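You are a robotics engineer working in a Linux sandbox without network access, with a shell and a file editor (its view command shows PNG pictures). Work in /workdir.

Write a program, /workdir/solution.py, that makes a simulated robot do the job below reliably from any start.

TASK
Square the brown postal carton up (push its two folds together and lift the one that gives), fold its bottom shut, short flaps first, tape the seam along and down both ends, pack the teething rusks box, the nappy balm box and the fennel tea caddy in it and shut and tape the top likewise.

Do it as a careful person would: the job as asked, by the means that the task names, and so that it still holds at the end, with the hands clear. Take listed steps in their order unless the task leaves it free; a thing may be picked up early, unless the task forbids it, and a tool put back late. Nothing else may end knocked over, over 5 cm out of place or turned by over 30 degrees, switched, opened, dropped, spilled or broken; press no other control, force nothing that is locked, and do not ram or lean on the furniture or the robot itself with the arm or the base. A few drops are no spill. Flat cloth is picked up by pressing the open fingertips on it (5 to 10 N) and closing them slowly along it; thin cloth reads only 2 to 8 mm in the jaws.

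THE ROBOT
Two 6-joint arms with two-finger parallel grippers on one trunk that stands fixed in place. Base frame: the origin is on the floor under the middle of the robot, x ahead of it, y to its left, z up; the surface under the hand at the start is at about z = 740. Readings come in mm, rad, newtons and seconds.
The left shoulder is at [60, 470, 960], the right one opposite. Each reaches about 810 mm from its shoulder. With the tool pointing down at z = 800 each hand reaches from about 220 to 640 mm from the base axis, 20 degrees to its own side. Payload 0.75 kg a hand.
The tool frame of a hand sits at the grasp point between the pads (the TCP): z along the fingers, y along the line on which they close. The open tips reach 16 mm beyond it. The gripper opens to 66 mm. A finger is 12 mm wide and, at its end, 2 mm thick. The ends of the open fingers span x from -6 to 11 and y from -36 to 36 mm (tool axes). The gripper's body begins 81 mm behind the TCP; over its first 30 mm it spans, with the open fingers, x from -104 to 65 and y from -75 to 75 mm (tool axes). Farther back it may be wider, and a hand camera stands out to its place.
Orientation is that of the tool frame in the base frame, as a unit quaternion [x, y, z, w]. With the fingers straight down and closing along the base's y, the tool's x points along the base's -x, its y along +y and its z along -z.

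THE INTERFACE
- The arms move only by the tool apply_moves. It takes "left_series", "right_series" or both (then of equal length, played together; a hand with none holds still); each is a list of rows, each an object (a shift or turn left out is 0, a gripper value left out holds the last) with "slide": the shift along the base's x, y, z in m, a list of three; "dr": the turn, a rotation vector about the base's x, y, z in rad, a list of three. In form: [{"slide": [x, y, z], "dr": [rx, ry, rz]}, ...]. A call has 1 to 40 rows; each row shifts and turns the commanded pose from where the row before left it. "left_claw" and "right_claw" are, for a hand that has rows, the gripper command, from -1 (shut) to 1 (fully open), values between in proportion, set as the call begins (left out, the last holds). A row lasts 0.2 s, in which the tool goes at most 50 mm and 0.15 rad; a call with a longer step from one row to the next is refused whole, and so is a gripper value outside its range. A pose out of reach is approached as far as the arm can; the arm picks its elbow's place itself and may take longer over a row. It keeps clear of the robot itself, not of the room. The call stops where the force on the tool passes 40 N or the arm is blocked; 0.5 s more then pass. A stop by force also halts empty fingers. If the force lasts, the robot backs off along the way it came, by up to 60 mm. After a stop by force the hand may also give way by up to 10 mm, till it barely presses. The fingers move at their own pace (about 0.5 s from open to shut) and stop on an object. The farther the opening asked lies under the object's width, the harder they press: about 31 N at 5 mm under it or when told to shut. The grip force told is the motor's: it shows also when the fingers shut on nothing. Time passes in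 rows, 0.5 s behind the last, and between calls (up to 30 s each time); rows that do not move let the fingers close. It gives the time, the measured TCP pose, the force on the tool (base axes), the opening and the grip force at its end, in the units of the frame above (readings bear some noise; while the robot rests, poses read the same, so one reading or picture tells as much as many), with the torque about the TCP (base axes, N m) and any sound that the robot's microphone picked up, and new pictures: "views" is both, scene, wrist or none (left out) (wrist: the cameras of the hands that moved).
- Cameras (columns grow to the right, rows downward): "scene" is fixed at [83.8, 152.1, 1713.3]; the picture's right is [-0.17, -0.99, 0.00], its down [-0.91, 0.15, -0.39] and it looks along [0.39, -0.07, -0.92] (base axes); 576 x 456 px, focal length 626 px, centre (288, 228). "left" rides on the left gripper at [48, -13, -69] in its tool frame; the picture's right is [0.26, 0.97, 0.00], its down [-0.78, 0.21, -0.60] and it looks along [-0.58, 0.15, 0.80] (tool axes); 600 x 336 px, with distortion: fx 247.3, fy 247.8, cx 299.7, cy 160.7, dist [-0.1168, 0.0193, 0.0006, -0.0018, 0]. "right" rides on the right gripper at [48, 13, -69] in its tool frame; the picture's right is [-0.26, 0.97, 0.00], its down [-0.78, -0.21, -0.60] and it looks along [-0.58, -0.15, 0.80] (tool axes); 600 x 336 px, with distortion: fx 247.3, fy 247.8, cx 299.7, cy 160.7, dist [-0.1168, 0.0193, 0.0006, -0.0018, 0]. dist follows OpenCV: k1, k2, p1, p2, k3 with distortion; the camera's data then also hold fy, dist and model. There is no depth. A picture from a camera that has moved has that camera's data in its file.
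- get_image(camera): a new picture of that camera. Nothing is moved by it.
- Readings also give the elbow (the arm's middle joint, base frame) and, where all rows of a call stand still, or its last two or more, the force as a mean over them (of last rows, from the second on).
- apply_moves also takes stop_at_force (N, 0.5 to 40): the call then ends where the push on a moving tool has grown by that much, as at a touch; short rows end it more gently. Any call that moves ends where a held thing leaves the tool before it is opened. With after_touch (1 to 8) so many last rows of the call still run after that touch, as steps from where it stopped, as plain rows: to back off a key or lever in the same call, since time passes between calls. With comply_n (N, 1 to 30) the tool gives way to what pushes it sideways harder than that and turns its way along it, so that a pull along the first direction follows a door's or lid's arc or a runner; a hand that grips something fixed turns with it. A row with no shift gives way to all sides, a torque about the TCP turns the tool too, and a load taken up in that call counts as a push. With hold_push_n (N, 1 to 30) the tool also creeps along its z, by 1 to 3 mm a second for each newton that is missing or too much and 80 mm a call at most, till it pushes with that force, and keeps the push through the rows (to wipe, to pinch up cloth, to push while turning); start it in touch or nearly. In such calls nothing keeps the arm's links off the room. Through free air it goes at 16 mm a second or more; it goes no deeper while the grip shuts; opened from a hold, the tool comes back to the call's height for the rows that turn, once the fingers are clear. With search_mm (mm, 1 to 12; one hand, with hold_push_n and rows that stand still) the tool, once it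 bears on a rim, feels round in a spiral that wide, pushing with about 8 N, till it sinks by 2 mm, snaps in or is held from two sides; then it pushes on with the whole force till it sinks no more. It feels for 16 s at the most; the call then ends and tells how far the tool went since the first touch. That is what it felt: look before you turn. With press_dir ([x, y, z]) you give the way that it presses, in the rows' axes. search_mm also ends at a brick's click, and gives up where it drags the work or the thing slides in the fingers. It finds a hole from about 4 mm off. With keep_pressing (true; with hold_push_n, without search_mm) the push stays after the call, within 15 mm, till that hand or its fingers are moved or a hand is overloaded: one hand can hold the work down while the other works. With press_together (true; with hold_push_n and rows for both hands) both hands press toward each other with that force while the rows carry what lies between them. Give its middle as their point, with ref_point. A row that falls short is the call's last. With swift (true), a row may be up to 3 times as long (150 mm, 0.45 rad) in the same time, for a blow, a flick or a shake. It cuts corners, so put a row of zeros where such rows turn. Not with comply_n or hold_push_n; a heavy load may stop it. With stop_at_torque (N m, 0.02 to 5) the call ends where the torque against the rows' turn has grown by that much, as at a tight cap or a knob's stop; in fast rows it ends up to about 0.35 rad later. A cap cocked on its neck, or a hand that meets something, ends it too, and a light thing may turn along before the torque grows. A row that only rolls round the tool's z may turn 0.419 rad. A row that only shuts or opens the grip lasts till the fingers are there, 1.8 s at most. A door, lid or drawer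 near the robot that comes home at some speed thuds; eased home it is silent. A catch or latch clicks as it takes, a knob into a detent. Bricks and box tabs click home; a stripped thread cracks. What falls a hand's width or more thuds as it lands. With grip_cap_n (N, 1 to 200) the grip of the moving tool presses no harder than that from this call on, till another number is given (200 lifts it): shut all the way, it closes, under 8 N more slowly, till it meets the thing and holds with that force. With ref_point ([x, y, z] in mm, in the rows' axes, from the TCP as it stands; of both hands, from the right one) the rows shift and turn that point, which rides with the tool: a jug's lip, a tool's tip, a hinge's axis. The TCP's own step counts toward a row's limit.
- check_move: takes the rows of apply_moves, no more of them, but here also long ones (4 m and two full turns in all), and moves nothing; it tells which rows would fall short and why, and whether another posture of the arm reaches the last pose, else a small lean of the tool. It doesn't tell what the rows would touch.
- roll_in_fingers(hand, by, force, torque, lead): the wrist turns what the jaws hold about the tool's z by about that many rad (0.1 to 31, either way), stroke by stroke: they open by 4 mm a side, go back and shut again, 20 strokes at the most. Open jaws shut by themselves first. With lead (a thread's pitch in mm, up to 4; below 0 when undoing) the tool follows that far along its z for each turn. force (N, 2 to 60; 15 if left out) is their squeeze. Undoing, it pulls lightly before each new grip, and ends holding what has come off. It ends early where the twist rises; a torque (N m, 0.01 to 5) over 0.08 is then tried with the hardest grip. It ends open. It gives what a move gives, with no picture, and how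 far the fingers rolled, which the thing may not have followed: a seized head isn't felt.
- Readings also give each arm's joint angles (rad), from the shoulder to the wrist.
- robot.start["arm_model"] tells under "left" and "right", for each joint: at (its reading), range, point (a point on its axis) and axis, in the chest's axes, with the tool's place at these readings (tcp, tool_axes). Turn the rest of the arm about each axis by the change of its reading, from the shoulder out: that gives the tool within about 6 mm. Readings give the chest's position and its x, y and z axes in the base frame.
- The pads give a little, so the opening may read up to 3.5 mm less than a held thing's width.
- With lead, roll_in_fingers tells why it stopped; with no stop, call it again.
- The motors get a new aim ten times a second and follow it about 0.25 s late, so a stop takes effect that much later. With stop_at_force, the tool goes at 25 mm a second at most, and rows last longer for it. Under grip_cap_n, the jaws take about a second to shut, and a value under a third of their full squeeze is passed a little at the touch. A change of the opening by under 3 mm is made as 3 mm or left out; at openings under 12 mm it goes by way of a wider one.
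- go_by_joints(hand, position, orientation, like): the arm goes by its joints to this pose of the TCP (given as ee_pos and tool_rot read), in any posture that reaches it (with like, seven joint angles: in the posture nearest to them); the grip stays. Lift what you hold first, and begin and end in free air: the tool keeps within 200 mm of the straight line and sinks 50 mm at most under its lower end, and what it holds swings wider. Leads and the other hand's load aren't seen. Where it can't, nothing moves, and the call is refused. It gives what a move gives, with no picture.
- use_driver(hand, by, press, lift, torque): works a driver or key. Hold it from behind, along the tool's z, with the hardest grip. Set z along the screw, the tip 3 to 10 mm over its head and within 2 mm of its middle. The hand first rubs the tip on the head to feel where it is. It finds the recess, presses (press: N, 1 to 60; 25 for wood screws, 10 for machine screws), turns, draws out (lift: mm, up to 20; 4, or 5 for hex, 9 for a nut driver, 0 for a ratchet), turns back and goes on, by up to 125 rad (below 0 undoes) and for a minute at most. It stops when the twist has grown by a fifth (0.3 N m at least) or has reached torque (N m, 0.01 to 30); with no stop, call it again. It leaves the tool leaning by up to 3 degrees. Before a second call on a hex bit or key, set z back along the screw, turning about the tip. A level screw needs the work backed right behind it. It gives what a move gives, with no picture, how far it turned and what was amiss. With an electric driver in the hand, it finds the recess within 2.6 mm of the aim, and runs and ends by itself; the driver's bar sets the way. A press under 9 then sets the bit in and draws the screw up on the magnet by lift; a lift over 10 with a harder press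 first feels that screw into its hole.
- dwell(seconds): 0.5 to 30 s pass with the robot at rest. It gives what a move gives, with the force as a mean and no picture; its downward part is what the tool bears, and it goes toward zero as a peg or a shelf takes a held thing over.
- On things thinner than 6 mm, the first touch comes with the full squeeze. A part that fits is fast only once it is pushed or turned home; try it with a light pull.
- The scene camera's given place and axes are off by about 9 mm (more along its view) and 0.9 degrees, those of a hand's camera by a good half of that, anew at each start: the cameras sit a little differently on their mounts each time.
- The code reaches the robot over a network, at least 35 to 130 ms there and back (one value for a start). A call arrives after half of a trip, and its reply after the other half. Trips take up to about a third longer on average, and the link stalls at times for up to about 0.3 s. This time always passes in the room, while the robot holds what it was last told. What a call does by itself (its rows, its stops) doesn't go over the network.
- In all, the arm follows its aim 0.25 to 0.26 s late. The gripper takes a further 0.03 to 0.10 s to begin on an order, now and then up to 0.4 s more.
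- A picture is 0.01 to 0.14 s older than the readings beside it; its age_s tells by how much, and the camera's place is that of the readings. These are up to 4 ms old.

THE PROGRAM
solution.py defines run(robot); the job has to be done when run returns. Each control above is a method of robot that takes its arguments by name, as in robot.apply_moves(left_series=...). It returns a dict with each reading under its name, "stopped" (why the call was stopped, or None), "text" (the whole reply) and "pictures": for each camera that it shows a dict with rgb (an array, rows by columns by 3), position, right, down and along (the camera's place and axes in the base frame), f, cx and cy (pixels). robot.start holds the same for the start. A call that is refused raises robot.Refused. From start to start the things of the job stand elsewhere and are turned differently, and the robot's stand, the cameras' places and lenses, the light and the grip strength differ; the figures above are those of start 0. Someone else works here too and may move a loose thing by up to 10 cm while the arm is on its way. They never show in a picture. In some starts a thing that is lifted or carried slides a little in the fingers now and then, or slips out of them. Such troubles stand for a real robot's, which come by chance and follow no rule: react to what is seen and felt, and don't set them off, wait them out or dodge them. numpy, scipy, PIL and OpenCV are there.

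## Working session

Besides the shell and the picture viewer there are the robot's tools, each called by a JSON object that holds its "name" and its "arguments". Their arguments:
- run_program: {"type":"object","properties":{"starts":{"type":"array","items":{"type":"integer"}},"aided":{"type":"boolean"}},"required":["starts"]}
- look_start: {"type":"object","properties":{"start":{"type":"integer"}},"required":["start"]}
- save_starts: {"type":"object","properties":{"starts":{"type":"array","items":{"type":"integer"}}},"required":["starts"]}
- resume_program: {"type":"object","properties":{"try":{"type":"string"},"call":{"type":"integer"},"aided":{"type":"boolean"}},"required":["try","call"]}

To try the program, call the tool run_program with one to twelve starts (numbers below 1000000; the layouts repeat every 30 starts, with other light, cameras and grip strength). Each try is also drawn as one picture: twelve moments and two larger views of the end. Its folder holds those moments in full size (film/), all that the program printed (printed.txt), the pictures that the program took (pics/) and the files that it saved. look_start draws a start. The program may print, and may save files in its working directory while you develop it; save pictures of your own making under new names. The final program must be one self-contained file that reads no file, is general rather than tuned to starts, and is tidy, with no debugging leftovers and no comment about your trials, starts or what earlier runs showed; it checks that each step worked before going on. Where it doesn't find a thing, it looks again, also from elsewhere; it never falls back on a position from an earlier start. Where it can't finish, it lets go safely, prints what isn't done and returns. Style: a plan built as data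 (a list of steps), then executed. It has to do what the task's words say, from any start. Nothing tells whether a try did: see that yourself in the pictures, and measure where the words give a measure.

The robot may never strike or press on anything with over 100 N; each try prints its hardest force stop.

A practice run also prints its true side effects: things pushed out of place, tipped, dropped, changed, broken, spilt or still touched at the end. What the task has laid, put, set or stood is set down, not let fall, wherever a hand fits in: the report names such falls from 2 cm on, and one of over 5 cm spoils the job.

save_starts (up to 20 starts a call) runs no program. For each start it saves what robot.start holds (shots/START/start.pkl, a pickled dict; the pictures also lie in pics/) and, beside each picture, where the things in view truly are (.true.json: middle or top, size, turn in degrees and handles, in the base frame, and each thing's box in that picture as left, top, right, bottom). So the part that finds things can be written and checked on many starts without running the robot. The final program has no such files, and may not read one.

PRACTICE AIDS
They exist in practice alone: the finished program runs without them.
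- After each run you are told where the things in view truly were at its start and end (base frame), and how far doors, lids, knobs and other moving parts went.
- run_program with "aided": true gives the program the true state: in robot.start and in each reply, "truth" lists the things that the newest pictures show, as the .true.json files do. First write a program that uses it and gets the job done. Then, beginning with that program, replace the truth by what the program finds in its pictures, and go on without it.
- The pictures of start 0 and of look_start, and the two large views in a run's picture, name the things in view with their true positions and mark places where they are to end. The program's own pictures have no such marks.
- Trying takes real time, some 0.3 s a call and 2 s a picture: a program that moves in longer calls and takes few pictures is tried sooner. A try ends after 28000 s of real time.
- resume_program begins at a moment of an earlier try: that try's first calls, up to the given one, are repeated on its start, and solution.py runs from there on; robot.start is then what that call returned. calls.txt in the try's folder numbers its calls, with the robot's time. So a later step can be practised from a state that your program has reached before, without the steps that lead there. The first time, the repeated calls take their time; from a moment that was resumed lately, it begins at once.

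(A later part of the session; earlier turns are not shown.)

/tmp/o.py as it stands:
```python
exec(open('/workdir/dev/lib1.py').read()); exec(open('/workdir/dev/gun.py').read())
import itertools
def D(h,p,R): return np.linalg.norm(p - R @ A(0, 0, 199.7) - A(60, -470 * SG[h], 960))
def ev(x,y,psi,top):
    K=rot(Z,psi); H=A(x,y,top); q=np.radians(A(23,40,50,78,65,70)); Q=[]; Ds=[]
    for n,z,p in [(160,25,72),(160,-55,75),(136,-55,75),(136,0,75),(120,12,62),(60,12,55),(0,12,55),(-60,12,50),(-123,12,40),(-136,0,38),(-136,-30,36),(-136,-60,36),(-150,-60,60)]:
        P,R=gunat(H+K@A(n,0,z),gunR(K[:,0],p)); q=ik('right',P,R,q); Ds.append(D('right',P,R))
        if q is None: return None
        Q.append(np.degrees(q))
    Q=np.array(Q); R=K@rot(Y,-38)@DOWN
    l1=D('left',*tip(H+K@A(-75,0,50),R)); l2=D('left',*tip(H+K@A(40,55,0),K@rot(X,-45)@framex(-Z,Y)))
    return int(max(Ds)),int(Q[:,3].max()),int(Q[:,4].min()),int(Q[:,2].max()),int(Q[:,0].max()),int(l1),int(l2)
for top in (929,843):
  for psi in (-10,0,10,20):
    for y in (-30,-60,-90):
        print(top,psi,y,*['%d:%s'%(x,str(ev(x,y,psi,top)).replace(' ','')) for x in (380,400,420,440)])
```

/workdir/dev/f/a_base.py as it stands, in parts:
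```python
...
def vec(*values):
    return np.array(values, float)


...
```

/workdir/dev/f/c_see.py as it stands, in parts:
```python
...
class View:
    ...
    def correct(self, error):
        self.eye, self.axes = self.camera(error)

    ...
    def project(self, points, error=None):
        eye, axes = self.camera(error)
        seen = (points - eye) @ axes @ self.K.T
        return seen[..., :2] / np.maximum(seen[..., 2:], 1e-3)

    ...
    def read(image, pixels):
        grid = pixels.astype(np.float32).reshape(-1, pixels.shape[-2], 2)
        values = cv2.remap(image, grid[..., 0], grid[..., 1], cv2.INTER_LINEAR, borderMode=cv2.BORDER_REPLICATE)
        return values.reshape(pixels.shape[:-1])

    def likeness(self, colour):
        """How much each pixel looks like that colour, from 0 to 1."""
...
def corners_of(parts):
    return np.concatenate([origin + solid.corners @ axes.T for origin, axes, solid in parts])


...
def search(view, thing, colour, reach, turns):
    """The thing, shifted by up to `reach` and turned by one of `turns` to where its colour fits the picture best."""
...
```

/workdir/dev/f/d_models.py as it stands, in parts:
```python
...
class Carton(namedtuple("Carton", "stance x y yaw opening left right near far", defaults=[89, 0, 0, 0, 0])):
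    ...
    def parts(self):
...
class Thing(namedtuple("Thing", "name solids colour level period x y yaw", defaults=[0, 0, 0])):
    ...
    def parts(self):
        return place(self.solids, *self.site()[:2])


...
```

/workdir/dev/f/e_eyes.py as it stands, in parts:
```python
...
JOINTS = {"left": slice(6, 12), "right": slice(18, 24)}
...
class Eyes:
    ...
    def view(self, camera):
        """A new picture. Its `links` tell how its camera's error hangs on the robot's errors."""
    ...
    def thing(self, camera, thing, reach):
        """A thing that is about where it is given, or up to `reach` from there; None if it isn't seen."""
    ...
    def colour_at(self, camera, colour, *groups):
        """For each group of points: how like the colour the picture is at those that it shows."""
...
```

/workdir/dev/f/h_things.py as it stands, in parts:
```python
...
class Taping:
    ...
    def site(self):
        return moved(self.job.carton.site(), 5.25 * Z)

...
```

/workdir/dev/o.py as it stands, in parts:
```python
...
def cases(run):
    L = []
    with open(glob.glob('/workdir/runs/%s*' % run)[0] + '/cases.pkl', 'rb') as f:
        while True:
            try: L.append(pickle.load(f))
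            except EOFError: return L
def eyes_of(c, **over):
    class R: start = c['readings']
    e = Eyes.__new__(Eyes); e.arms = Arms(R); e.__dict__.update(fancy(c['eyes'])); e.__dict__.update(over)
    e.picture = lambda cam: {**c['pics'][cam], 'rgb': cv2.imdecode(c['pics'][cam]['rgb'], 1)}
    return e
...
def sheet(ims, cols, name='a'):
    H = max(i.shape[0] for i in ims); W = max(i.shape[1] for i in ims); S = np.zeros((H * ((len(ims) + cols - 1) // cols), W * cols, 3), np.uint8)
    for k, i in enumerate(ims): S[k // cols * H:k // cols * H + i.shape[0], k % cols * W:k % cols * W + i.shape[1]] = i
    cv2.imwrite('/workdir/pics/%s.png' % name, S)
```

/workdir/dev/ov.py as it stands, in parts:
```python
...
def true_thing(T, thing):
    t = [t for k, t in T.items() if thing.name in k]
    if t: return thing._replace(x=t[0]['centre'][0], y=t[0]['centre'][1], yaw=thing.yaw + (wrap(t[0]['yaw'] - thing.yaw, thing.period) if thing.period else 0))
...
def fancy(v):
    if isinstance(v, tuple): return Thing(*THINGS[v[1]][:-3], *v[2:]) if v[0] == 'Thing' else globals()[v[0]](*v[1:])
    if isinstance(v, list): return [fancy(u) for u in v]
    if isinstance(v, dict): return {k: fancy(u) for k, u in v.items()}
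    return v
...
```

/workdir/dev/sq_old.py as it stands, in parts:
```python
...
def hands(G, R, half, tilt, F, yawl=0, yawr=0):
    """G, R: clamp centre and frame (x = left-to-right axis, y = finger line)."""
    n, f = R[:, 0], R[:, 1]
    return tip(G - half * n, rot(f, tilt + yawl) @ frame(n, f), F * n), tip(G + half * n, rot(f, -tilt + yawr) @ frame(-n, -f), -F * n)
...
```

{"name": "run_program", "arguments": {"starts": [31,32,33,34,36,38], "aided": true}}

```text
start 31: the program ran to its end; ended at 722 s after 371 calls; force stops 0; side effects: none; picture: runs/082_start31/film.png
truly, at the start (base frame, mm): teething rusks box middle [516.0, 367.0, 779.0], turned -68.0 degrees; brown postal carton inside top [337.0, 2.0, 828.0], turned -86.0 degrees; nappy balm box middle [354.0, 302.0, 761.0], turned -64.0 degrees; fennel tea caddy middle [436.0, 334.0, 780.0], turned -68.0 degrees; brown postal carton left bottom flap middle [289.0, 34.0, 749.0], turned to 0.0 degrees (shut 90.0, open 0.0); brown postal carton front bottom flap middle [288.0, -1.0, 742.0], turned to 0.0 degrees (shut 90.0, open 0.0); brown postal carton left wall middle [379.0, 40.0, 749.0], turned to 2.0 degrees (shut 90.0, open 0.0); brown postal carton back bottom flap middle [300.0, -171.0, 752.0], turned to 0.0 degrees (shut 90.0, open 0.0); brown postal carton back wall middle [393.0, -164.0, 752.0], turned to 178.0 degrees (shut 90.0, open 0.0); brown postal carton left top flap middle [468.0, 47.0, 749.0], turned to 0.0 degrees (shut 90.0, open 0.0); cream goods tray middle [437.0, 335.0, 747.0], turned -68.0 degrees; brown postal carton front top flap middle [475.0, 12.0, 742.0], turned to 0.0 degrees (shut 90.0, open 0.0); brown postal carton back top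 flap middle [487.0, -157.0, 752.0], turned to 0.0 degrees (shut 90.0, open 0.0)
truly, at the end (base frame, mm): brown postal carton middle [370.0, 136.0, 792.0], turned -1.0 degrees; teething rusks box middle [280.0, 40.0, 782.0], turned -90.0 degrees; brown postal carton inside top [369.0, 50.0, 748.0], turned -1.0 degrees; nappy balm box middle [358.0, 41.0, 764.0], turned 0.0 degrees; fennel tea caddy middle [363.0, 93.0, 780.0], turned -69.0 degrees; brown postal carton front top flap middle [370.0, 154.0, 882.0], turned to -24.1 degrees (shut 90.0, open 0.0); brown postal carton left top flap middle [250.0, 51.0, 882.0], turned to 0.0 degrees (shut 90.0, open 0.0); brown postal carton right top flap middle [494.0, 48.0, 882.0], turned to 0.0 degrees (shut 90.0, open 0.0); brown postal carton back top flap middle [374.0, -56.0, 882.0], turned to -25.0 degrees (shut 90.0, open 0.0); brown postal carton left wall middle [250.0, 51.0, 792.0], turned to 87.9 degrees (shut 90.0, open 0.0); brown postal carton back wall middle [374.0, -37.0, 792.0], turned to 92.1 degrees (shut 90.0, open 0.0); brown postal carton right wall middle [494.0, 48.0, 792.0], turned to 87.9 degrees (shut 90.0, open 0.0); brown postal carton front bottom flap middle [369.0, 93.0, 742.0], turned to 90.3 degrees (shut 90.0, open 0.0); brown postal carton left bottom flap middle [293.0, 52.0, 746.0], turned to 90.0 degrees (shut 90.0, open 0.0); brown postal carton back bottom flap middle [375.0, 6.0, 742.0], turned to 90.0 degrees (shut 90.0, open 0.0); brown postal carton right bottom flap middle [451.0, 47.0, 746.0], turned to 90.0 degrees (shut 90.0, open 0.0)
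truly, parts that move: brown postal carton left bottom flap turns from 90 (shut) to 0 (open) degrees: 0 at the start, 0 to 157.3 on the way, 90 at the end; brown postal carton front bottom flap turns from 90 (shut) to 0 (open) degrees: 0 at the start, -31.8 to 90.4 on the way, 90.3 at the end; brown postal carton left wall turns from 90 (shut) to 0 (open) degrees: 2 at the start, 2 to 131.7 on the way, 87.9 at the end; brown postal carton back bottom flap turns from 90 (shut) to 0 (open) degrees: 0 at the start, -33.1 to 90.4 on the way, 90 at the end; brown postal carton back wall turns from 90 (shut) to 0 (open) degrees: 178 at the start, 48.3 to 178 on the way, 92.1 at the end; brown postal carton left top flap turns from 90 (shut) to 0 (open) degrees: 0 at the start, 0 to 0 on the way, 0 at the end; brown postal carton front top flap turns from 90 (shut) to 0 (open) degrees: 0 at the start, -51.7 to 2 on the way, -24.1 at the end; brown postal carton back top flap turns from 90 (shut) to 0 (open) degrees: 0 at the start, -52.2 to 0.7 on the way, -25 at the end

start 32: the program ran to its end; ended at 710 s after 380 calls; force stops 0; side effects: none; picture: runs/082_start32/film.png
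truly, at the start (base frame, mm): brown postal carton middle [388.0, 53.0, 742.0], turned -91.0 degrees; teething rusks box middle [503.0, 275.0, 779.0], turned -88.0 degrees; brown postal carton inside top [343.0, 53.0, 828.0], turned -91.0 degrees; nappy balm box middle [328.0, 270.0, 761.0], turned -84.0 degrees; fennel tea caddy middle [416.0, 272.0, 780.0], turned -88.0 degrees; brown postal carton left wall middle [389.0, 88.0, 749.0], turned to 2.0 degrees (shut 90.0, open 0.0); brown postal carton front bottom flap middle [294.0, 54.0, 742.0], turned to 0.0 degrees (shut 90.0, open 0.0); brown postal carton left bottom flap middle [299.0, 89.0, 749.0], turned to 0.0 degrees (shut 90.0, open 0.0); brown postal carton back wall middle [385.0, -117.0, 752.0], turned to 178.0 degrees (shut 90.0, open 0.0); brown postal carton back bottom flap middle [291.0, -116.0, 752.0], turned to 0.0 degrees (shut 90.0, open 0.0); brown postal carton left top flap middle [478.0, 86.0, 749.0], turned to 0.0 degrees (shut 90.0, open 0.0); brown postal carton front top flap middle [482.0, 51.0, 742.0], turned to 0.0 degrees (shut 90.0, open 0.0); cream goods tray middle [418.0, 273.0, 747.0], turned -88.0 degrees; brown postal carton back top flap middle [479.0, -119.0, 752.0], turned to 0.0 degrees (shut 90.0, open 0.0); red tape gun middle [427.0, -332.0, 769.0], turned 17.0 degrees; postal carton leaflet middle [767.0, 99.0, 873.0], turned -78.0 degrees
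truly, at the end (base frame, mm): brown postal carton middle [369.0, 144.0, 792.0], turned 2.0 degrees; teething rusks box middle [280.0, 41.0, 782.0], turned -88.0 degrees; brown postal carton inside top [372.0, 57.0, 748.0], turned 2.0 degrees; nappy balm box middle [358.0, 50.0, 764.0], turned 2.0 degrees; fennel tea caddy middle [360.0, 103.0, 781.0], turned -87.0 degrees; brown postal carton front top flap middle [368.0, 161.0, 883.0], turned to -23.5 degrees (shut 90.0, open 0.0); brown postal carton left top flap middle [252.0, 53.0, 882.0], turned to -1.0 degrees (shut 90.0, open 0.0); brown postal carton right top flap middle [496.0, 61.0, 882.0], turned to 0.2 degrees (shut 90.0, open 0.0); brown postal carton back top flap middle [381.0, -47.0, 883.0], turned to -24.1 degrees (shut 90.0, open 0.0); brown postal carton left wall middle [253.0, 53.0, 792.0], turned to 88.0 degrees (shut 90.0, open 0.0); brown postal carton back wall middle [381.0, -30.0, 792.0], turned to 92.0 degrees (shut 90.0, open 0.0); brown postal carton right wall middle [496.0, 61.0, 792.0], turned to 88.0 degrees (shut 90.0, open 0.0); brown postal carton front bottom flap middle [370.0, 100.0, 742.0], turned to 90.2 degrees (shut 90.0, open 0.0); brown postal carton left bottom flap middle [296.0, 56.0, 746.0], turned to 89.9 degrees (shut 90.0, open 0.0); brown postal carton back bottom flap middle [379.0, 13.0, 742.0], turned to 90.0 degrees (shut 90.0, open 0.0); brown postal carton right bottom flap middle [453.0, 58.0, 746.0], turned to 89.9 degrees (shut 90.0, open 0.0)
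truly, parts that move: brown postal carton left wall turns from 90 (shut) to 0 (open) degrees: 2 at the start, 2 to 132.4 on the way, 88 at the end; brown postal carton front bottom flap turns from 90 (shut) to 0 (open) degrees: 0 at the start, -32.4 to 90.4 on the way, 90.2 at the end; brown postal carton left bottom flap turns from 90 (shut) to 0 (open) degrees: 0 at the start, 0 to 156.3 on the way, 89.9 at the end; brown postal carton back wall turns from 90 (shut) to 0 (open) degrees: 178 at the start, 47.6 to 178 on the way, 92 at the end; brown postal carton back bottom flap turns from 90 (shut) to 0 (open) degrees: 0 at the start, -33.5 to 90.5 on the way, 90 at the end; brown postal carton left top flap turns from 90 (shut) to 0 (open) degrees: 0 at the start, -1 to 0 on the way, -1 at the end; brown postal carton front top flap turns from 90 (shut) to 0 (open) degrees: 0 at the start, -49.5 to 2.7 on the way, -23.5 at the end; brown postal carton back top flap turns from 90 (shut) to 0 (open) degrees: 0 at the start, -50.8 to 1 on the way, -24.1 at the end

start 33: the program ran to its end; ended at 741 s after 374 calls; force stops 0; side effects: none; picture: runs/082_start33/film.png
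truly, at the start (base frame, mm): brown postal carton middle [441.0, 16.0, 742.0], turned -91.0 degrees; teething rusks box middle [494.0, 307.0, 779.0], turned -87.0 degrees; brown postal carton inside top [397.0, 17.0, 828.0], turned -91.0 degrees; nappy balm box middle [319.0, 299.0, 761.0], turned -83.0 degrees; fennel tea caddy middle [407.0, 303.0, 780.0], turned -87.0 degrees; brown postal carton front bottom flap middle [348.0, 17.0, 742.0], turned to 0.0 degrees (shut 90.0, open 0.0); brown postal carton left bottom flap middle [352.0, 53.0, 749.0], turned to 0.0 degrees (shut 90.0, open 0.0); brown postal carton back bottom flap middle [345.0, -152.0, 752.0], turned to 0.0 degrees (shut 90.0, open 0.0); brown postal carton left wall middle [442.0, 51.0, 749.0], turned to 2.0 degrees (shut 90.0, open 0.0); brown postal carton back wall middle [439.0, -154.0, 752.0], turned to 178.0 degrees (shut 90.0, open 0.0); cream goods tray middle [409.0, 303.0, 747.0], turned -87.0 degrees; brown postal carton left top flap middle [532.0, 50.0, 749.0], turned to 0.0 degrees (shut 90.0, open 0.0); brown postal carton front top flap middle [535.0, 15.0, 742.0], turned to 0.0 degrees (shut 90.0, open 0.0); brown postal carton back top flap middle [533.0, -155.0, 752.0], turned to 0.0 degrees (shut 90.0, open 0.0); red tape gun middle [459.0, -416.0, 769.0], turned 31.0 degrees
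truly, at the end (base frame, mm): brown postal carton middle [380.0, 137.0, 792.0], turned -1.0 degrees; teething rusks box middle [282.0, 41.0, 782.0], turned -91.0 degrees; brown postal carton inside top [379.0, 51.0, 748.0], turned -1.0 degrees; nappy balm box middle [360.0, 38.0, 764.0], turned -1.0 degrees; fennel tea caddy middle [368.0, 93.0, 781.0], turned -86.0 degrees; brown postal carton front top flap middle [380.0, 153.0, 883.0], turned to -21.0 degrees (shut 90.0, open 0.0); brown postal carton left top flap middle [257.0, 52.0, 882.0], turned to -0.0 degrees (shut 90.0, open 0.0); brown postal carton right top flap middle [500.0, 49.0, 882.0], turned to 0.0 degrees (shut 90.0, open 0.0); brown postal carton back top flap middle [377.0, -55.0, 882.0], turned to -25.1 degrees (shut 90.0, open 0.0); brown postal carton left wall middle [257.0, 52.0, 792.0], turned to 90.0 degrees (shut 90.0, open 0.0); brown postal carton back wall middle [377.0, -36.0, 792.0], turned to 90.0 degrees (shut 90.0, open 0.0); brown postal carton right wall middle [500.0, 49.0, 792.0], turned to 90.0 degrees (shut 90.0, open 0.0); brown postal carton front bottom flap middle [379.0, 94.0, 742.0], turned to 90.3 degrees (shut 90.0, open 0.0); brown postal carton left bottom flap middle [300.0, 51.0, 746.0], turned to 90.0 degrees (shut 90.0, open 0.0); brown postal carton back bottom flap middle [378.0, 7.0, 742.0], turned to 90.3 degrees (shut 90.0, open 0.0); brown postal carton right bottom flap middle [457.0, 50.0, 746.0], turned to 90.0 degrees (shut 90.0, open 0.0)
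truly, parts that move: brown postal carton front bottom flap turns from 90 (shut) to 0 (open) degrees: 0 at the start, -29.8 to 91.1 on the way, 90.3 at the end; brown postal carton left bottom flap turns from 90 (shut) to 0 (open) degrees: 0 at the start, -2.8 to 160.8 on the way, 90 at the end; brown postal carton back bottom flap turns from 90 (shut) to 0 (open) degrees: 0 at the start, -32.4 to 91.1 on the way, 90.3 at the end; brown postal carton left wall turns from 90 (shut) to 0 (open) degrees: 2 at the start, 2 to 134.4 on the way, 90 at the end; brown postal carton back wall turns from 90 (shut) to 0 (open) degrees: 178 at the start, 45.6 to 178 on the way, 90 at the end; brown postal carton left top flap turns from 90 (shut) to 0 (open) degrees: 0 at the start, 0 to 0 on the way, -0 at the end; brown postal carton front top flap turns from 90 (shut) to 0 (open) degrees: 0 at the start, -48.8 to 2.2 on the way, -21 at the end; brown postal carton back top flap turns from 90 (shut) to 0 (open) degrees: 0 at the start, -52 to 2 on the way, -25.1 at the end

start 34: the program ran to its end; ended at 711 s after 370 calls; force stops 0; side effects: none; picture: runs/082_start34/film.png
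truly, at the start (base frame, mm): brown postal carton middle [378.0, 7.0, 742.0], turned -82.0 degrees; teething rusks box middle [567.0, 294.0, 779.0], turned -104.0 degrees; brown postal carton inside top [334.0, 1.0, 828.0], turned -82.0 degrees; nappy balm box middle [397.0, 336.0, 761.0], turned -100.0 degrees; fennel tea caddy middle [483.0, 315.0, 780.0], turned -104.0 degrees; brown postal carton front bottom flap middle [285.0, -6.0, 742.0], turned to 0.0 degrees (shut 90.0, open 0.0); brown postal carton left wall middle [373.0, 42.0, 749.0], turned to 2.0 degrees (shut 90.0, open 0.0); brown postal carton back wall middle [403.0, -161.0, 752.0], turned to 178.0 degrees (shut 90.0, open 0.0); brown postal carton left bottom flap middle [284.0, 29.0, 749.0], turned to 0.0 degrees (shut 90.0, open 0.0); brown postal carton back bottom flap middle [310.0, -174.0, 752.0], turned to 0.0 degrees (shut 90.0, open 0.0); brown postal carton front top flap middle [471.0, 21.0, 742.0], turned to 0.0 degrees (shut 90.0, open 0.0); brown postal carton left top flap middle [462.0, 55.0, 749.0], turned to 0.0 degrees (shut 90.0, open 0.0); brown postal carton back top flap middle [496.0, -147.0, 752.0], turned to 0.0 degrees (shut 90.0, open 0.0); cream goods tray middle [485.0, 314.0, 747.0], turned -104.0 degrees
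truly, at the end (base frame, mm): brown postal carton middle [374.0, 133.0, 792.0], turned -1.0 degrees; teething rusks box middle [280.0, 36.0, 782.0], turned -91.0 degrees; brown postal carton inside top [372.0, 46.0, 748.0], turned -1.0 degrees; nappy balm box middle [360.0, 38.0, 764.0], turned 0.0 degrees; fennel tea caddy middle [366.0, 90.0, 780.0], turned -103.0 degrees; brown postal carton front top flap middle [374.0, 150.0, 883.0], turned to -23.3 degrees (shut 90.0, open 0.0); brown postal carton left top flap middle [253.0, 48.0, 882.0], turned to -0.7 degrees (shut 90.0, open 0.0); brown postal carton right top flap middle [497.0, 44.0, 882.0], turned to 0.0 degrees (shut 90.0, open 0.0); brown postal carton back top flap middle [376.0, -59.0, 882.0], turned to -24.5 degrees (shut 90.0, open 0.0); brown postal carton left wall middle [253.0, 48.0, 792.0], turned to 88.1 degrees (shut 90.0, open 0.0); brown postal carton back wall middle [377.0, -41.0, 792.0], turned to 91.9 degrees (shut 90.0, open 0.0); brown postal carton right wall middle [497.0, 44.0, 792.0], turned to 88.1 degrees (shut 90.0, open 0.0); brown postal carton front bottom flap middle [373.0, 90.0, 742.0], turned to 90.3 degrees (shut 90.0, open 0.0); brown postal carton left bottom flap middle [297.0, 48.0, 746.0], turned to 90.0 degrees (shut 90.0, open 0.0); brown postal carton back bottom flap middle [377.0, 2.0, 742.0], turned to 90.0 degrees (shut 90.0, open 0.0); brown postal carton right bottom flap middle [454.0, 44.0, 746.0], turned to 90.0 degrees (shut 90.0, open 0.0)
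truly, parts that move: brown postal carton front bottom flap turns from 90 (shut) to 0 (open) degrees: 0 at the start, -32.3 to 90.5 on the way, 90.3 at the end; brown postal carton left wall turns from 90 (shut) to 0 (open) degrees: 2 at the start, 2 to 131.2 on the way, 88.1 at the end; brown postal carton back wall turns from 90 (shut) to 0 (open) degrees: 178 at the start, 48.8 to 178 on the way, 91.9 at the end; brown postal carton left bottom flap turns from 90 (shut) to 0 (open) degrees: 0 at the start, -1.4 to 157.5 on the way, 90 at the end; brown postal carton back bottom flap turns from 90 (shut) to 0 (open) degrees: 0 at the start, -31.9 to 90.4 on the way, 90 at the end; brown postal carton front top flap turns from 90 (shut) to 0 (open) degrees: 0 at the start, -49.1 to 2.6 on the way, -23.3 at the end; brown postal carton left top flap turns from 90 (shut) to 0 (open) degrees: 0 at the start, -0.7 to 0.1 on the way, -0.7 at the end; brown postal carton back top flap turns from 90 (shut) to 0 (open) degrees: 0 at the start, -51.3 to 1.5 on the way, -24.5 at the end

start 36: the program ran to its end; ended at 713 s after 373 calls; force stops 0; side effects: none; picture: runs/082_start36/film.png
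truly, at the start (base frame, mm): brown postal carton middle [406.0, -2.0, 742.0], turned -76.0 degrees; teething rusks box middle [555.0, 277.0, 779.0], turned -92.0 degrees; brown postal carton inside top [363.0, -13.0, 828.0], turned -76.0 degrees; nappy balm box middle [380.0, 282.0, 761.0], turned -88.0 degrees; fennel tea caddy middle [468.0, 279.0, 780.0], turned -92.0 degrees; brown postal carton front bottom flap middle [315.0, -25.0, 742.0], turned to 0.0 degrees (shut 90.0, open 0.0); cream goods tray middle [470.0, 279.0, 747.0], turned -92.0 degrees; brown postal carton left bottom flap middle [310.0, 10.0, 749.0], turned to 0.0 degrees (shut 90.0, open 0.0); brown postal carton back bottom flap middle [356.0, -190.0, 752.0], turned to 0.0 degrees (shut 90.0, open 0.0); brown postal carton left wall middle [398.0, 32.0, 749.0], turned to 2.0 degrees (shut 90.0, open 0.0); brown postal carton back wall middle [447.0, -167.0, 752.0], turned to 178.0 degrees (shut 90.0, open 0.0); brown postal carton front top flap middle [497.0, 20.0, 742.0], turned to 0.0 degrees (shut 90.0, open 0.0); brown postal carton left top flap middle [485.0, 53.0, 749.0], turned to 0.0 degrees (shut 90.0, open 0.0); brown postal carton back top flap middle [538.0, -145.0, 752.0], turned to 0.0 degrees (shut 90.0, open 0.0); red tape gun middle [452.0, -404.0, 769.0], turned -16.0 degrees
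truly, at the end (base frame, mm): brown postal carton middle [366.0, 144.0, 792.0], turned 2.0 degrees; teething rusks box middle [278.0, 40.0, 782.0], turned -88.0 degrees; brown postal carton inside top [370.0, 57.0, 748.0], turned 2.0 degrees; nappy balm box middle [357.0, 45.0, 764.0], turned 3.0 degrees; fennel tea caddy middle [359.0, 102.0, 781.0], turned -90.0 degrees; brown postal carton front top flap middle [366.0, 161.0, 882.0], turned to -24.5 degrees (shut 90.0, open 0.0); brown postal carton left top flap middle [250.0, 52.0, 882.0], turned to -0.8 degrees (shut 90.0, open 0.0); brown postal carton right top flap middle [494.0, 62.0, 882.0], turned to -0.0 degrees (shut 90.0, open 0.0); brown postal carton back top flap middle [379.0, -48.0, 882.0], turned to -24.6 degrees (shut 90.0, open 0.0); brown postal carton left wall middle [251.0, 52.0, 792.0], turned to 88.0 degrees (shut 90.0, open 0.0); brown postal carton back wall middle [378.0, -30.0, 792.0], turned to 92.0 degrees (shut 90.0, open 0.0); brown postal carton right wall middle [494.0, 61.0, 792.0], turned to 88.0 degrees (shut 90.0, open 0.0); brown postal carton front bottom flap middle [368.0, 100.0, 742.0], turned to 90.2 degrees (shut 90.0, open 0.0); brown postal carton left bottom flap middle [294.0, 55.0, 746.0], turned to 90.0 degrees (shut 90.0, open 0.0); brown postal carton back bottom flap middle [377.0, 13.0, 742.0], turned to 90.0 degrees (shut 90.0, open 0.0); brown postal carton right bottom flap middle [451.0, 58.0, 746.0], turned to 90.0 degrees (shut 90.0, open 0.0)
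truly, parts that move: brown postal carton front bottom flap turns from 90 (shut) to 0 (open) degrees: 0 at the start, -32.7 to 90.4 on the way, 90.2 at the end; brown postal carton left bottom flap turns from 90 (shut) to 0 (open) degrees: 0 at the start, -0.2 to 157.7 on the way, 90 at the end; brown postal carton back bottom flap turns from 90 (shut) to 0 (open) degrees: 0 at the start, -33.1 to 90.5 on the way, 90 at the end; brown postal carton left wall turns from 90 (shut) to 0 (open) degrees: 2 at the start, 2 to 131.7 on the way, 88 at the end; brown postal carton back wall turns from 90 (shut) to 0 (open) degrees: 178 at the start, 48.3 to 178 on the way, 92 at the end; brown postal carton front top flap turns from 90 (shut) to 0 (open) degrees: 0 at the start, -51.3 to 3.1 on the way, -24.5 at the end; brown postal carton left top flap turns from 90 (shut) to 0 (open) degrees: 0 at the start, -0.9 to 0 on the way, -0.8 at the end; brown postal carton back top flap turns from 90 (shut) to 0 (open) degrees: 0 at the start, -51.6 to 0.9 on the way, -24.6 at the end

start 38: the program ran to its end; ended at 722 s after 382 calls; force stops 0; side effects: none; picture: runs/082_start38/film.png
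truly, at the start (base frame, mm): brown postal carton middle [434.0, 19.0, 742.0], turned -74.0 degrees; teething rusks box middle [552.0, 276.0, 779.0], turned -96.0 degrees; brown postal carton inside top [391.0, 6.0, 828.0], turned -74.0 degrees; nappy balm box middle [378.0, 293.0, 761.0], turned -92.0 degrees; fennel tea caddy middle [465.0, 284.0, 780.0], turned -96.0 degrees; brown postal carton left bottom flap middle [338.0, 27.0, 749.0], turned to 0.0 degrees (shut 90.0, open 0.0); brown postal carton front bottom flap middle [344.0, -8.0, 742.0], turned to 0.0 degrees (shut 90.0, open 0.0); cream goods tray middle [467.0, 284.0, 747.0], turned -96.0 degrees; brown postal carton left wall middle [424.0, 52.0, 749.0], turned to 2.0 degrees (shut 90.0, open 0.0); brown postal carton back bottom flap middle [392.0, -171.0, 752.0], turned to 0.0 degrees (shut 90.0, open 0.0); brown postal carton back wall middle [482.0, -144.0, 752.0], turned to 178.0 degrees (shut 90.0, open 0.0); brown postal carton left top flap middle [510.0, 78.0, 749.0], turned to 0.0 degrees (shut 90.0, open 0.0); brown postal carton front top flap middle [524.0, 45.0, 742.0], turned to 0.0 degrees (shut 90.0, open 0.0); brown postal carton back top flap middle [572.0, -118.0, 752.0], turned to 0.0 degrees (shut 90.0, open 0.0); red tape gun middle [405.0, -388.0, 769.0], turned 32.0 degrees
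truly, at the end (base frame, mm): brown postal carton middle [372.0, 140.0, 792.0], turned 2.0 degrees; teething rusks box middle [284.0, 38.0, 782.0], turned -87.0 degrees; brown postal carton inside top [376.0, 54.0, 748.0], turned 2.0 degrees; nappy balm box middle [362.0, 45.0, 764.0], turned 3.0 degrees; fennel tea caddy middle [364.0, 100.0, 781.0], turned -95.0 degrees; brown postal carton front top flap middle [372.0, 158.0, 883.0], turned to -23.8 degrees (shut 90.0, open 0.0); brown postal carton left top flap middle [256.0, 48.0, 882.0], turned to -1.0 degrees (shut 90.0, open 0.0); brown postal carton right top flap middle [501.0, 59.0, 882.0], turned to 0.0 degrees (shut 90.0, open 0.0); brown postal carton back top flap middle [386.0, -51.0, 883.0], turned to -24.1 degrees (shut 90.0, open 0.0); brown postal carton left wall middle [257.0, 48.0, 792.0], turned to 88.1 degrees (shut 90.0, open 0.0); brown postal carton back wall middle [386.0, -33.0, 792.0], turned to 91.9 degrees (shut 90.0, open 0.0); brown postal carton right wall middle [501.0, 59.0, 792.0], turned to 88.1 degrees (shut 90.0, open 0.0); brown postal carton front bottom flap middle [374.0, 97.0, 742.0], turned to 90.2 degrees (shut 90.0, open 0.0); brown postal carton left bottom flap middle [300.0, 52.0, 746.0], turned to 90.0 degrees (shut 90.0, open 0.0); brown postal carton back bottom flap middle [384.0, 10.0, 742.0], turned to 90.0 degrees (shut 90.0, open 0.0); brown postal carton right bottom flap middle [458.0, 56.0, 746.0], turned to 90.0 degrees (shut 90.0, open 0.0)
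truly, parts that move: brown postal carton left bottom flap turns from 90 (shut) to 0 (open) degrees: 0 at the start, -0.9 to 159.3 on the way, 90 at the end; brown postal carton front bottom flap turns from 90 (shut) to 0 (open) degrees: 0 at the start, -32.1 to 90.5 on the way, 90.2 at the end; brown postal carton left wall turns from 90 (shut) to 0 (open) degrees: 2 at the start, 2 to 134.5 on the way, 88.1 at the end; brown postal carton back bottom flap turns from 90 (shut) to 0 (open) degrees: 0 at the start, -33.6 to 90.4 on the way, 90 at the end; brown postal carton back wall turns from 90 (shut) to 0 (open) degrees: 178 at the start, 45.5 to 178 on the way, 91.9 at the end; brown postal carton left top flap turns from 90 (shut) to 0 (open) degrees: 0 at the start, -1.1 to 0 on the way, -1 at the end; brown postal carton front top flap turns from 90 (shut) to 0 (open) degrees: 0 at the start, -49.8 to 3.1 on the way, -23.8 at the end; brown postal carton back top flap turns from 90 (shut) to 0 (open) degrees: 0 at the start, -50.9 to 0.3 on the way, -24.1 at the end
```

```bash
cd /workdir; dev/LS 082; grep -H COLOUR runs/082*/log.txt | cut -c9-150; grep -H span runs/082*/log.txt | awk -F: '{a[$1]=a[$1]" "$2} END{for(k in a)print k, a[k]}' | sed 's/[0-9]* span//g'
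```

```text
## 082_start31
2 square_up: 68 STOP stopped in row 11 (right hand): the held thing left the tool; the commanded pose is now th
14 pack: TROUBLE the fennel tea caddy isn't to be seen in the carton
14 pack: FAILED SystemError('halt') [('run', 1896), ('run', 1723), ('action', 1890)]
## 082_start32
: !! joints right [352 10 978] [59 57 13 0 111 58] [59 56 15 0 110 58]
0 survey: !! joints right [352 10 978] [59 57 13 0 111 58] [59 56 15 0 110 58]
2 square_up: 70 STOP stopped in row 20 (right hand): the held thing left the tool; the commanded pose is now th
14 pack: TROUBLE the fennel tea caddy isn't to be seen in the carton
14 pack: FAILED SystemError('halt') [('run', 1896), ('run', 1723), ('action', 1890)]
## 082_start33
14 pack: TROUBLE the fennel tea caddy isn't to be seen in the carton
14 pack: FAILED SystemError('halt') [('run', 1896), ('run', 1723), ('action', 1890)]
## 082_start34
2 square_up: 63 STOP stopped in row 1 (right hand): the held thing left the tool; the commanded pose is now the
14 pack: TROUBLE the fennel tea caddy isn't to be seen in the carton
14 pack: FAILED SystemError('halt') [('run', 1896), ('run', 1723), ('action', 1890)]
## 082_start36
2 square_up: 67 STOP stopped in row 10 (right hand): the held thing left the tool; the commanded pose is now th
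13 pack: 329 nappy ba [380 282 -88] UNSEEN
13 pack: 331 nappy ba [380 282 -88] UNSEEN
14 pack: TROUBLE the fennel tea caddy isn't to be seen in the carton
14 pack: FAILED SystemError('halt') [('run', 1896), ('run', 1723), ('action', 1890)]
## 082_start38
14 pack: TROUBLE the fennel tea caddy isn't to be seen in the carton
14 pack: FAILED SystemError('halt') [('run', 1896), ('run', 1723), ('action', 1890)]
_start31/log.txt:275 COLOUR tape [50 48 47 47 47 46 46 46 45 46 46 46 45 45 45 45 45 45 45 46 47 45 49]
_start31/log.txt:327 COLOUR yellow seen 159 of 159
_start31/log.txt:349 COLOUR blue seen 41 of 176
_start31/log.txt:371 COLOUR green seen 0 of 300
_start32/log.txt:284 COLOUR tape [50 49 48 49 48 47 49 47 47 47 48 47 47 47 47 46 47 47 46 47 47 47 49]
_start32/log.txt:336 COLOUR yellow seen 140 of 156
_start32/log.txt:358 COLOUR blue seen 34 of 180
_start32/log.txt:380 COLOUR green seen 0 of 300
_start33/log.txt:278 COLOUR tape [49 48 49 49 48 46 43 47 46 46 48 45 49 47 44 47 45 46 45 44 45 45 47]
_start33/log.txt:330 COLOUR yellow seen 117 of 174
_start33/log.txt:352 COLOUR blue seen 30 of 194
_start33/log.txt:374 COLOUR green seen 0 of 300
_start34/log.txt:274 COLOUR tape [49 47 45 46 46 46 46 45 45 46 46 45 45 46 46 44 45 45 43 44 45 45 49]
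_start34/log.txt:326 COLOUR yellow seen 166 of 166
_start34/log.txt:348 COLOUR blue seen 47 of 184
_start34/log.txt:370 COLOUR green seen 0 of 300
_start36/log.txt:273 COLOUR tape [51 46 47 47 46 46 45 47 47 44 46 44 43 45 46 44 44 44 43 44 45 46 47]
_start36/log.txt:325 COLOUR yellow seen 164 of 170
_start36/log.txt:351 COLOUR blue seen 46 of 182
_start36/log.txt:373 COLOUR green seen 0 of 300
_start38/log.txt:286 COLOUR tape [51 49 47 47 48 46 46 46 45 46 46 45 45 45 46 44 45 45 44 43 45 44 48]
_start38/log.txt:338 COLOUR yellow seen 153 of 162
_start38/log.txt:360 COLOUR blue seen 32 of 182
_start38/log.txt:382 COLOUR green seen 0 of 300
runs/082_start34/log.txt   412.4  405.6  397.2
runs/082_start33/log.txt   409.5  402.4  393.6
runs/082_start32/log.txt   413.1  406.3  397.3
runs/082_start31/log.txt   411.9  404.8  395.4
runs/082_start38/log.txt   408.7  400.9  392.0
runs/082_start36/log.txt   409.9  402.1  392.4
```

```bash
cd /workdir; cat > /tmp/v.py <<'EOF'
exec(open('/workdir/dev/o.py').read())
ims=[]
for run in ('082_start31','082_start36'):
    for c in cases(run):
        if c['kind']=='colour' and 'left' in c['pics']:
            ims.append(cv2.resize(cv2.imdecode(c['pics']['left']['rgb'],1)[...,::-1],None,fx=.7,fy=.7))
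for c in cases('082_start36'):
    if c['n'] in (329,331,333): ims.append(cv2.resize(cv2.imdecode(c['pics']['left']['rgb'],1)[...,::-1],None,fx=.7,fy=.7))
sheet(ims,3)
EOF
python3 /tmp/v.py; grep -A12 "13 pack" runs/082_start36/log.txt
```

```text
===== 13 pack call 326 t630
329 nappy ba [380 282 -88] UNSEEN
331 nappy ba [380 282 -88] UNSEEN
333 nappy ba [380 282 -88] err [11.4 -5.4 2.9]
335 nappy ba [380 282 -88] err [8.6 -3.6 -0. ]
337 nappy ba [380 282 -88] err [8. -3.5 -0.2]
344 carton 1 upright [368 50 -1 88 -24 -25 -1 0] err [2.1 -4.6 -0.3] [0 0 1 -2 0] 0.3s
351 COLOUR blue seen 46 of 182
===== 14 pack call 352 t676
355 fennel t [468 279 -90] err [13.4 -2.9 0. ]
357 fennel t [468 279 -90] err [8.3 -2.3 0. ]
359 fennel t [468 279 -90] err [7.9 -1.9 0. ]
366 carton 1 upright [372 57 2 88 -24 -25 -1 0] err [3.1 -5.4 -0.3] [0 0 0 -1 1] 0.3s
```

View /workdir/pics/a.png

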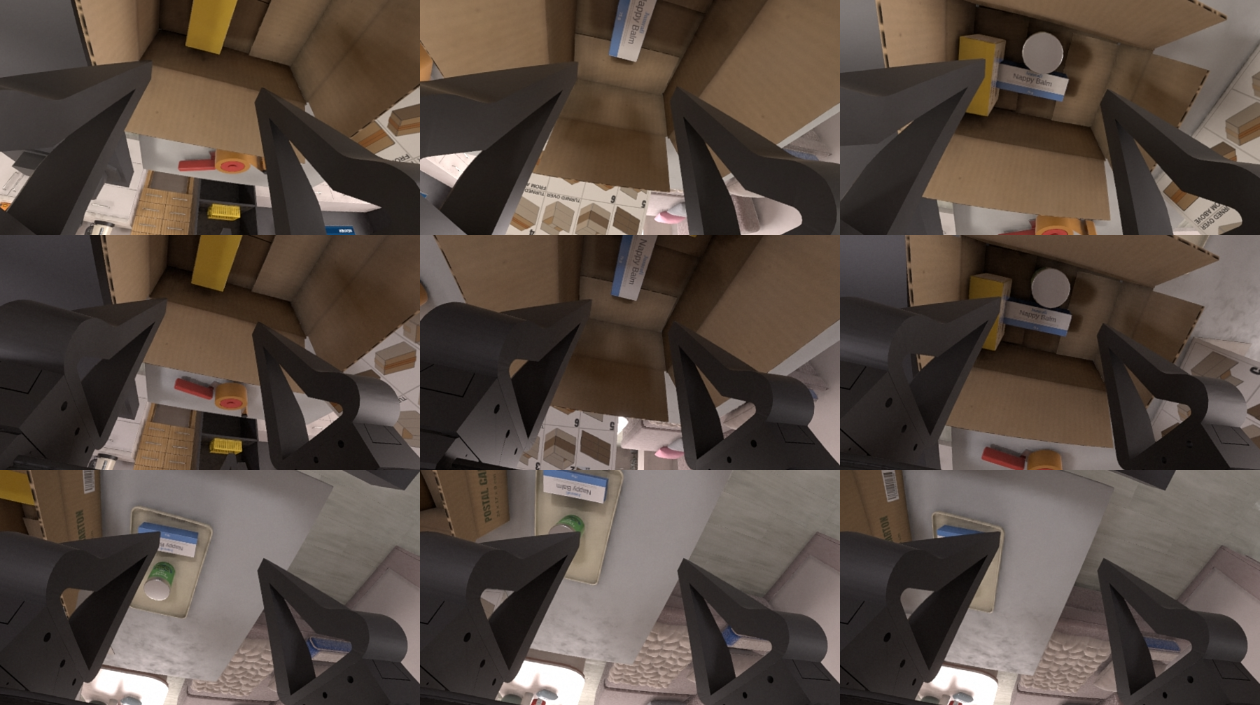

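```bash
cd /workdir; cat > /tmp/v.py <<'EOF'
exec(open('/workdir/dev/o.py').read())
for c in cases('082_start36'):
    if c['n'] in (329,331,333):
        e=eyes_of(c); cam,thing,reach=fancy(c['args'])
        for n,h in e.arms.hands.items(): h.correct(np.radians(e.errors[JOINTS[n]]))
        v=e.view(cam); r=search(v,thing,thing.colour,reach,range(0,180,10)); print(thing[-3:],r[-3:])
        t=true_thing(c['T'],thing); px=v.project(corners_of(t.parts())); 
        pts=np.random.default_rng(0).dirichlet([1]*8,200)@corners_of(t.parts()[:1]); px=v.project(pts); print(np.percentile(v.read(v.likeness('blue'),px),[25,50,75,90]), np.percentile(v.read(v.warm,px),[10,25])*100,np.percentile(v.read(v.sunny,px),[10,25])*100, v.white*100)
for run in glob.glob('/workdir/runs/082*'):
    C=[c for c in cases(os.path.basename(run)) if c['kind']=='colour' and 'left' in c['pics']]
    G=[np.array(c['args'][2][0]) for c in C]; out=[]
    for c in C:
        e=eyes_of(c)
        for n,h in e.arms.hands.items(): h.correct(np.radians(e.errors[JOINTS[n]]))
        L=e.colour_at('left','kraft',*G,G[2]+vec(70,0,0),G[2]+vec(70,-80,0))
        out.append(['%d/%d'%(np.nansum(l<.3),np.isfinite(l).sum()) for l in L])
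    print(run[-7:],*[' '.join(o)+' |' for o in out])
EOF
python3 /tmp/v.py
```

```text
(430, 340, -90) (np.float64(430.0), np.float64(247.9819447064871), 10)
[0.9 1.  1.  1. ] [-27.8 -26.5] [-33.6 -32.4] [6.2 1.5]
(520, 380, -90) (np.float64(431.26830382411254), np.float64(314.2728176474908), 0)
[0.3 1.  1.  1. ] [-27.3 -26.6] [-32.3 -31.7] [6.2 1.5]
(390, 440, -90) (np.float64(393.28635911762547), np.float64(272.39568500110147), -80)
[0.  0.2 1.  1. ] [-27.4 -22.2] [-33.4 -28.8] [6.2 1.5]
start36 164/170 58/179 0/0 0/0 0/300 | 10/124 146/182 0/300 0/264 15/280 | 86/291 157/285 260/300 1/300 14/300 |
start31 153/159 40/140 0/0 0/0 0/300 | 9/87 165/176 0/299 0/287 11/295 | 119/300 253/300 292/300 0/300 11/300 |
start33 122/174 71/195 0/0 0/19 2/300 | 15/161 64/194 0/300 3/294 10/263 | 43/300 123/300 51/300 0/300 13/300 |
start32 140/156 34/125 0/0 0/0 0/300 | 9/108 110/180 0/300 0/288 12/288 | 91/295 140/300 210/300 1/300 11/300 |
start34 159/166 45/155 0/0 0/6 0/300 | 22/124 172/184 0/300 0/297 17/257 | 97/296 233/293 265/300 0/300 12/300 |
start38 160/162 44/141 0/0 0/0 0/300 | 9/132 112/182 0/300 1/280 14/290 | 67/287 118/274 30/300 3/300 12/300 |
```

```bash
cd /workdir; cat > /tmp/v.py <<'EOF'
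exec(open('/workdir/dev/o.py').read())
ims=[]
for run in ('082_start36','082_start33','082_start31'):
  for c in cases(run):
    if c['kind']=='thing' and 'balm' in c['args'][1][1]:
        e=eyes_of(c); cam,thing,reach=fancy(c['args'])
        if run[-1]=='6' and c['n'] in (331,333): continue
        for n,h in e.arms.hands.items(): h.correct(np.radians(e.errors[JOINTS[n]]))
        v=e.view(cam); t=true_thing(c['T'],thing); s=t.site()
        g=np.stack(np.meshgrid(np.arange(-80,80,.5),np.arange(-50,50,.5),[34]),-1)[:,:,0]; px=v.project(g@s.axes.T+s.position)
        ims.append(cv2.remap(v.rgb[...,::-1],px[...,0].astype('f'),px[...,1].astype('f'),cv2.INTER_CUBIC))
sheet(ims,3)
EOF
python3 /tmp/v.py
```

```text
(no output)
```

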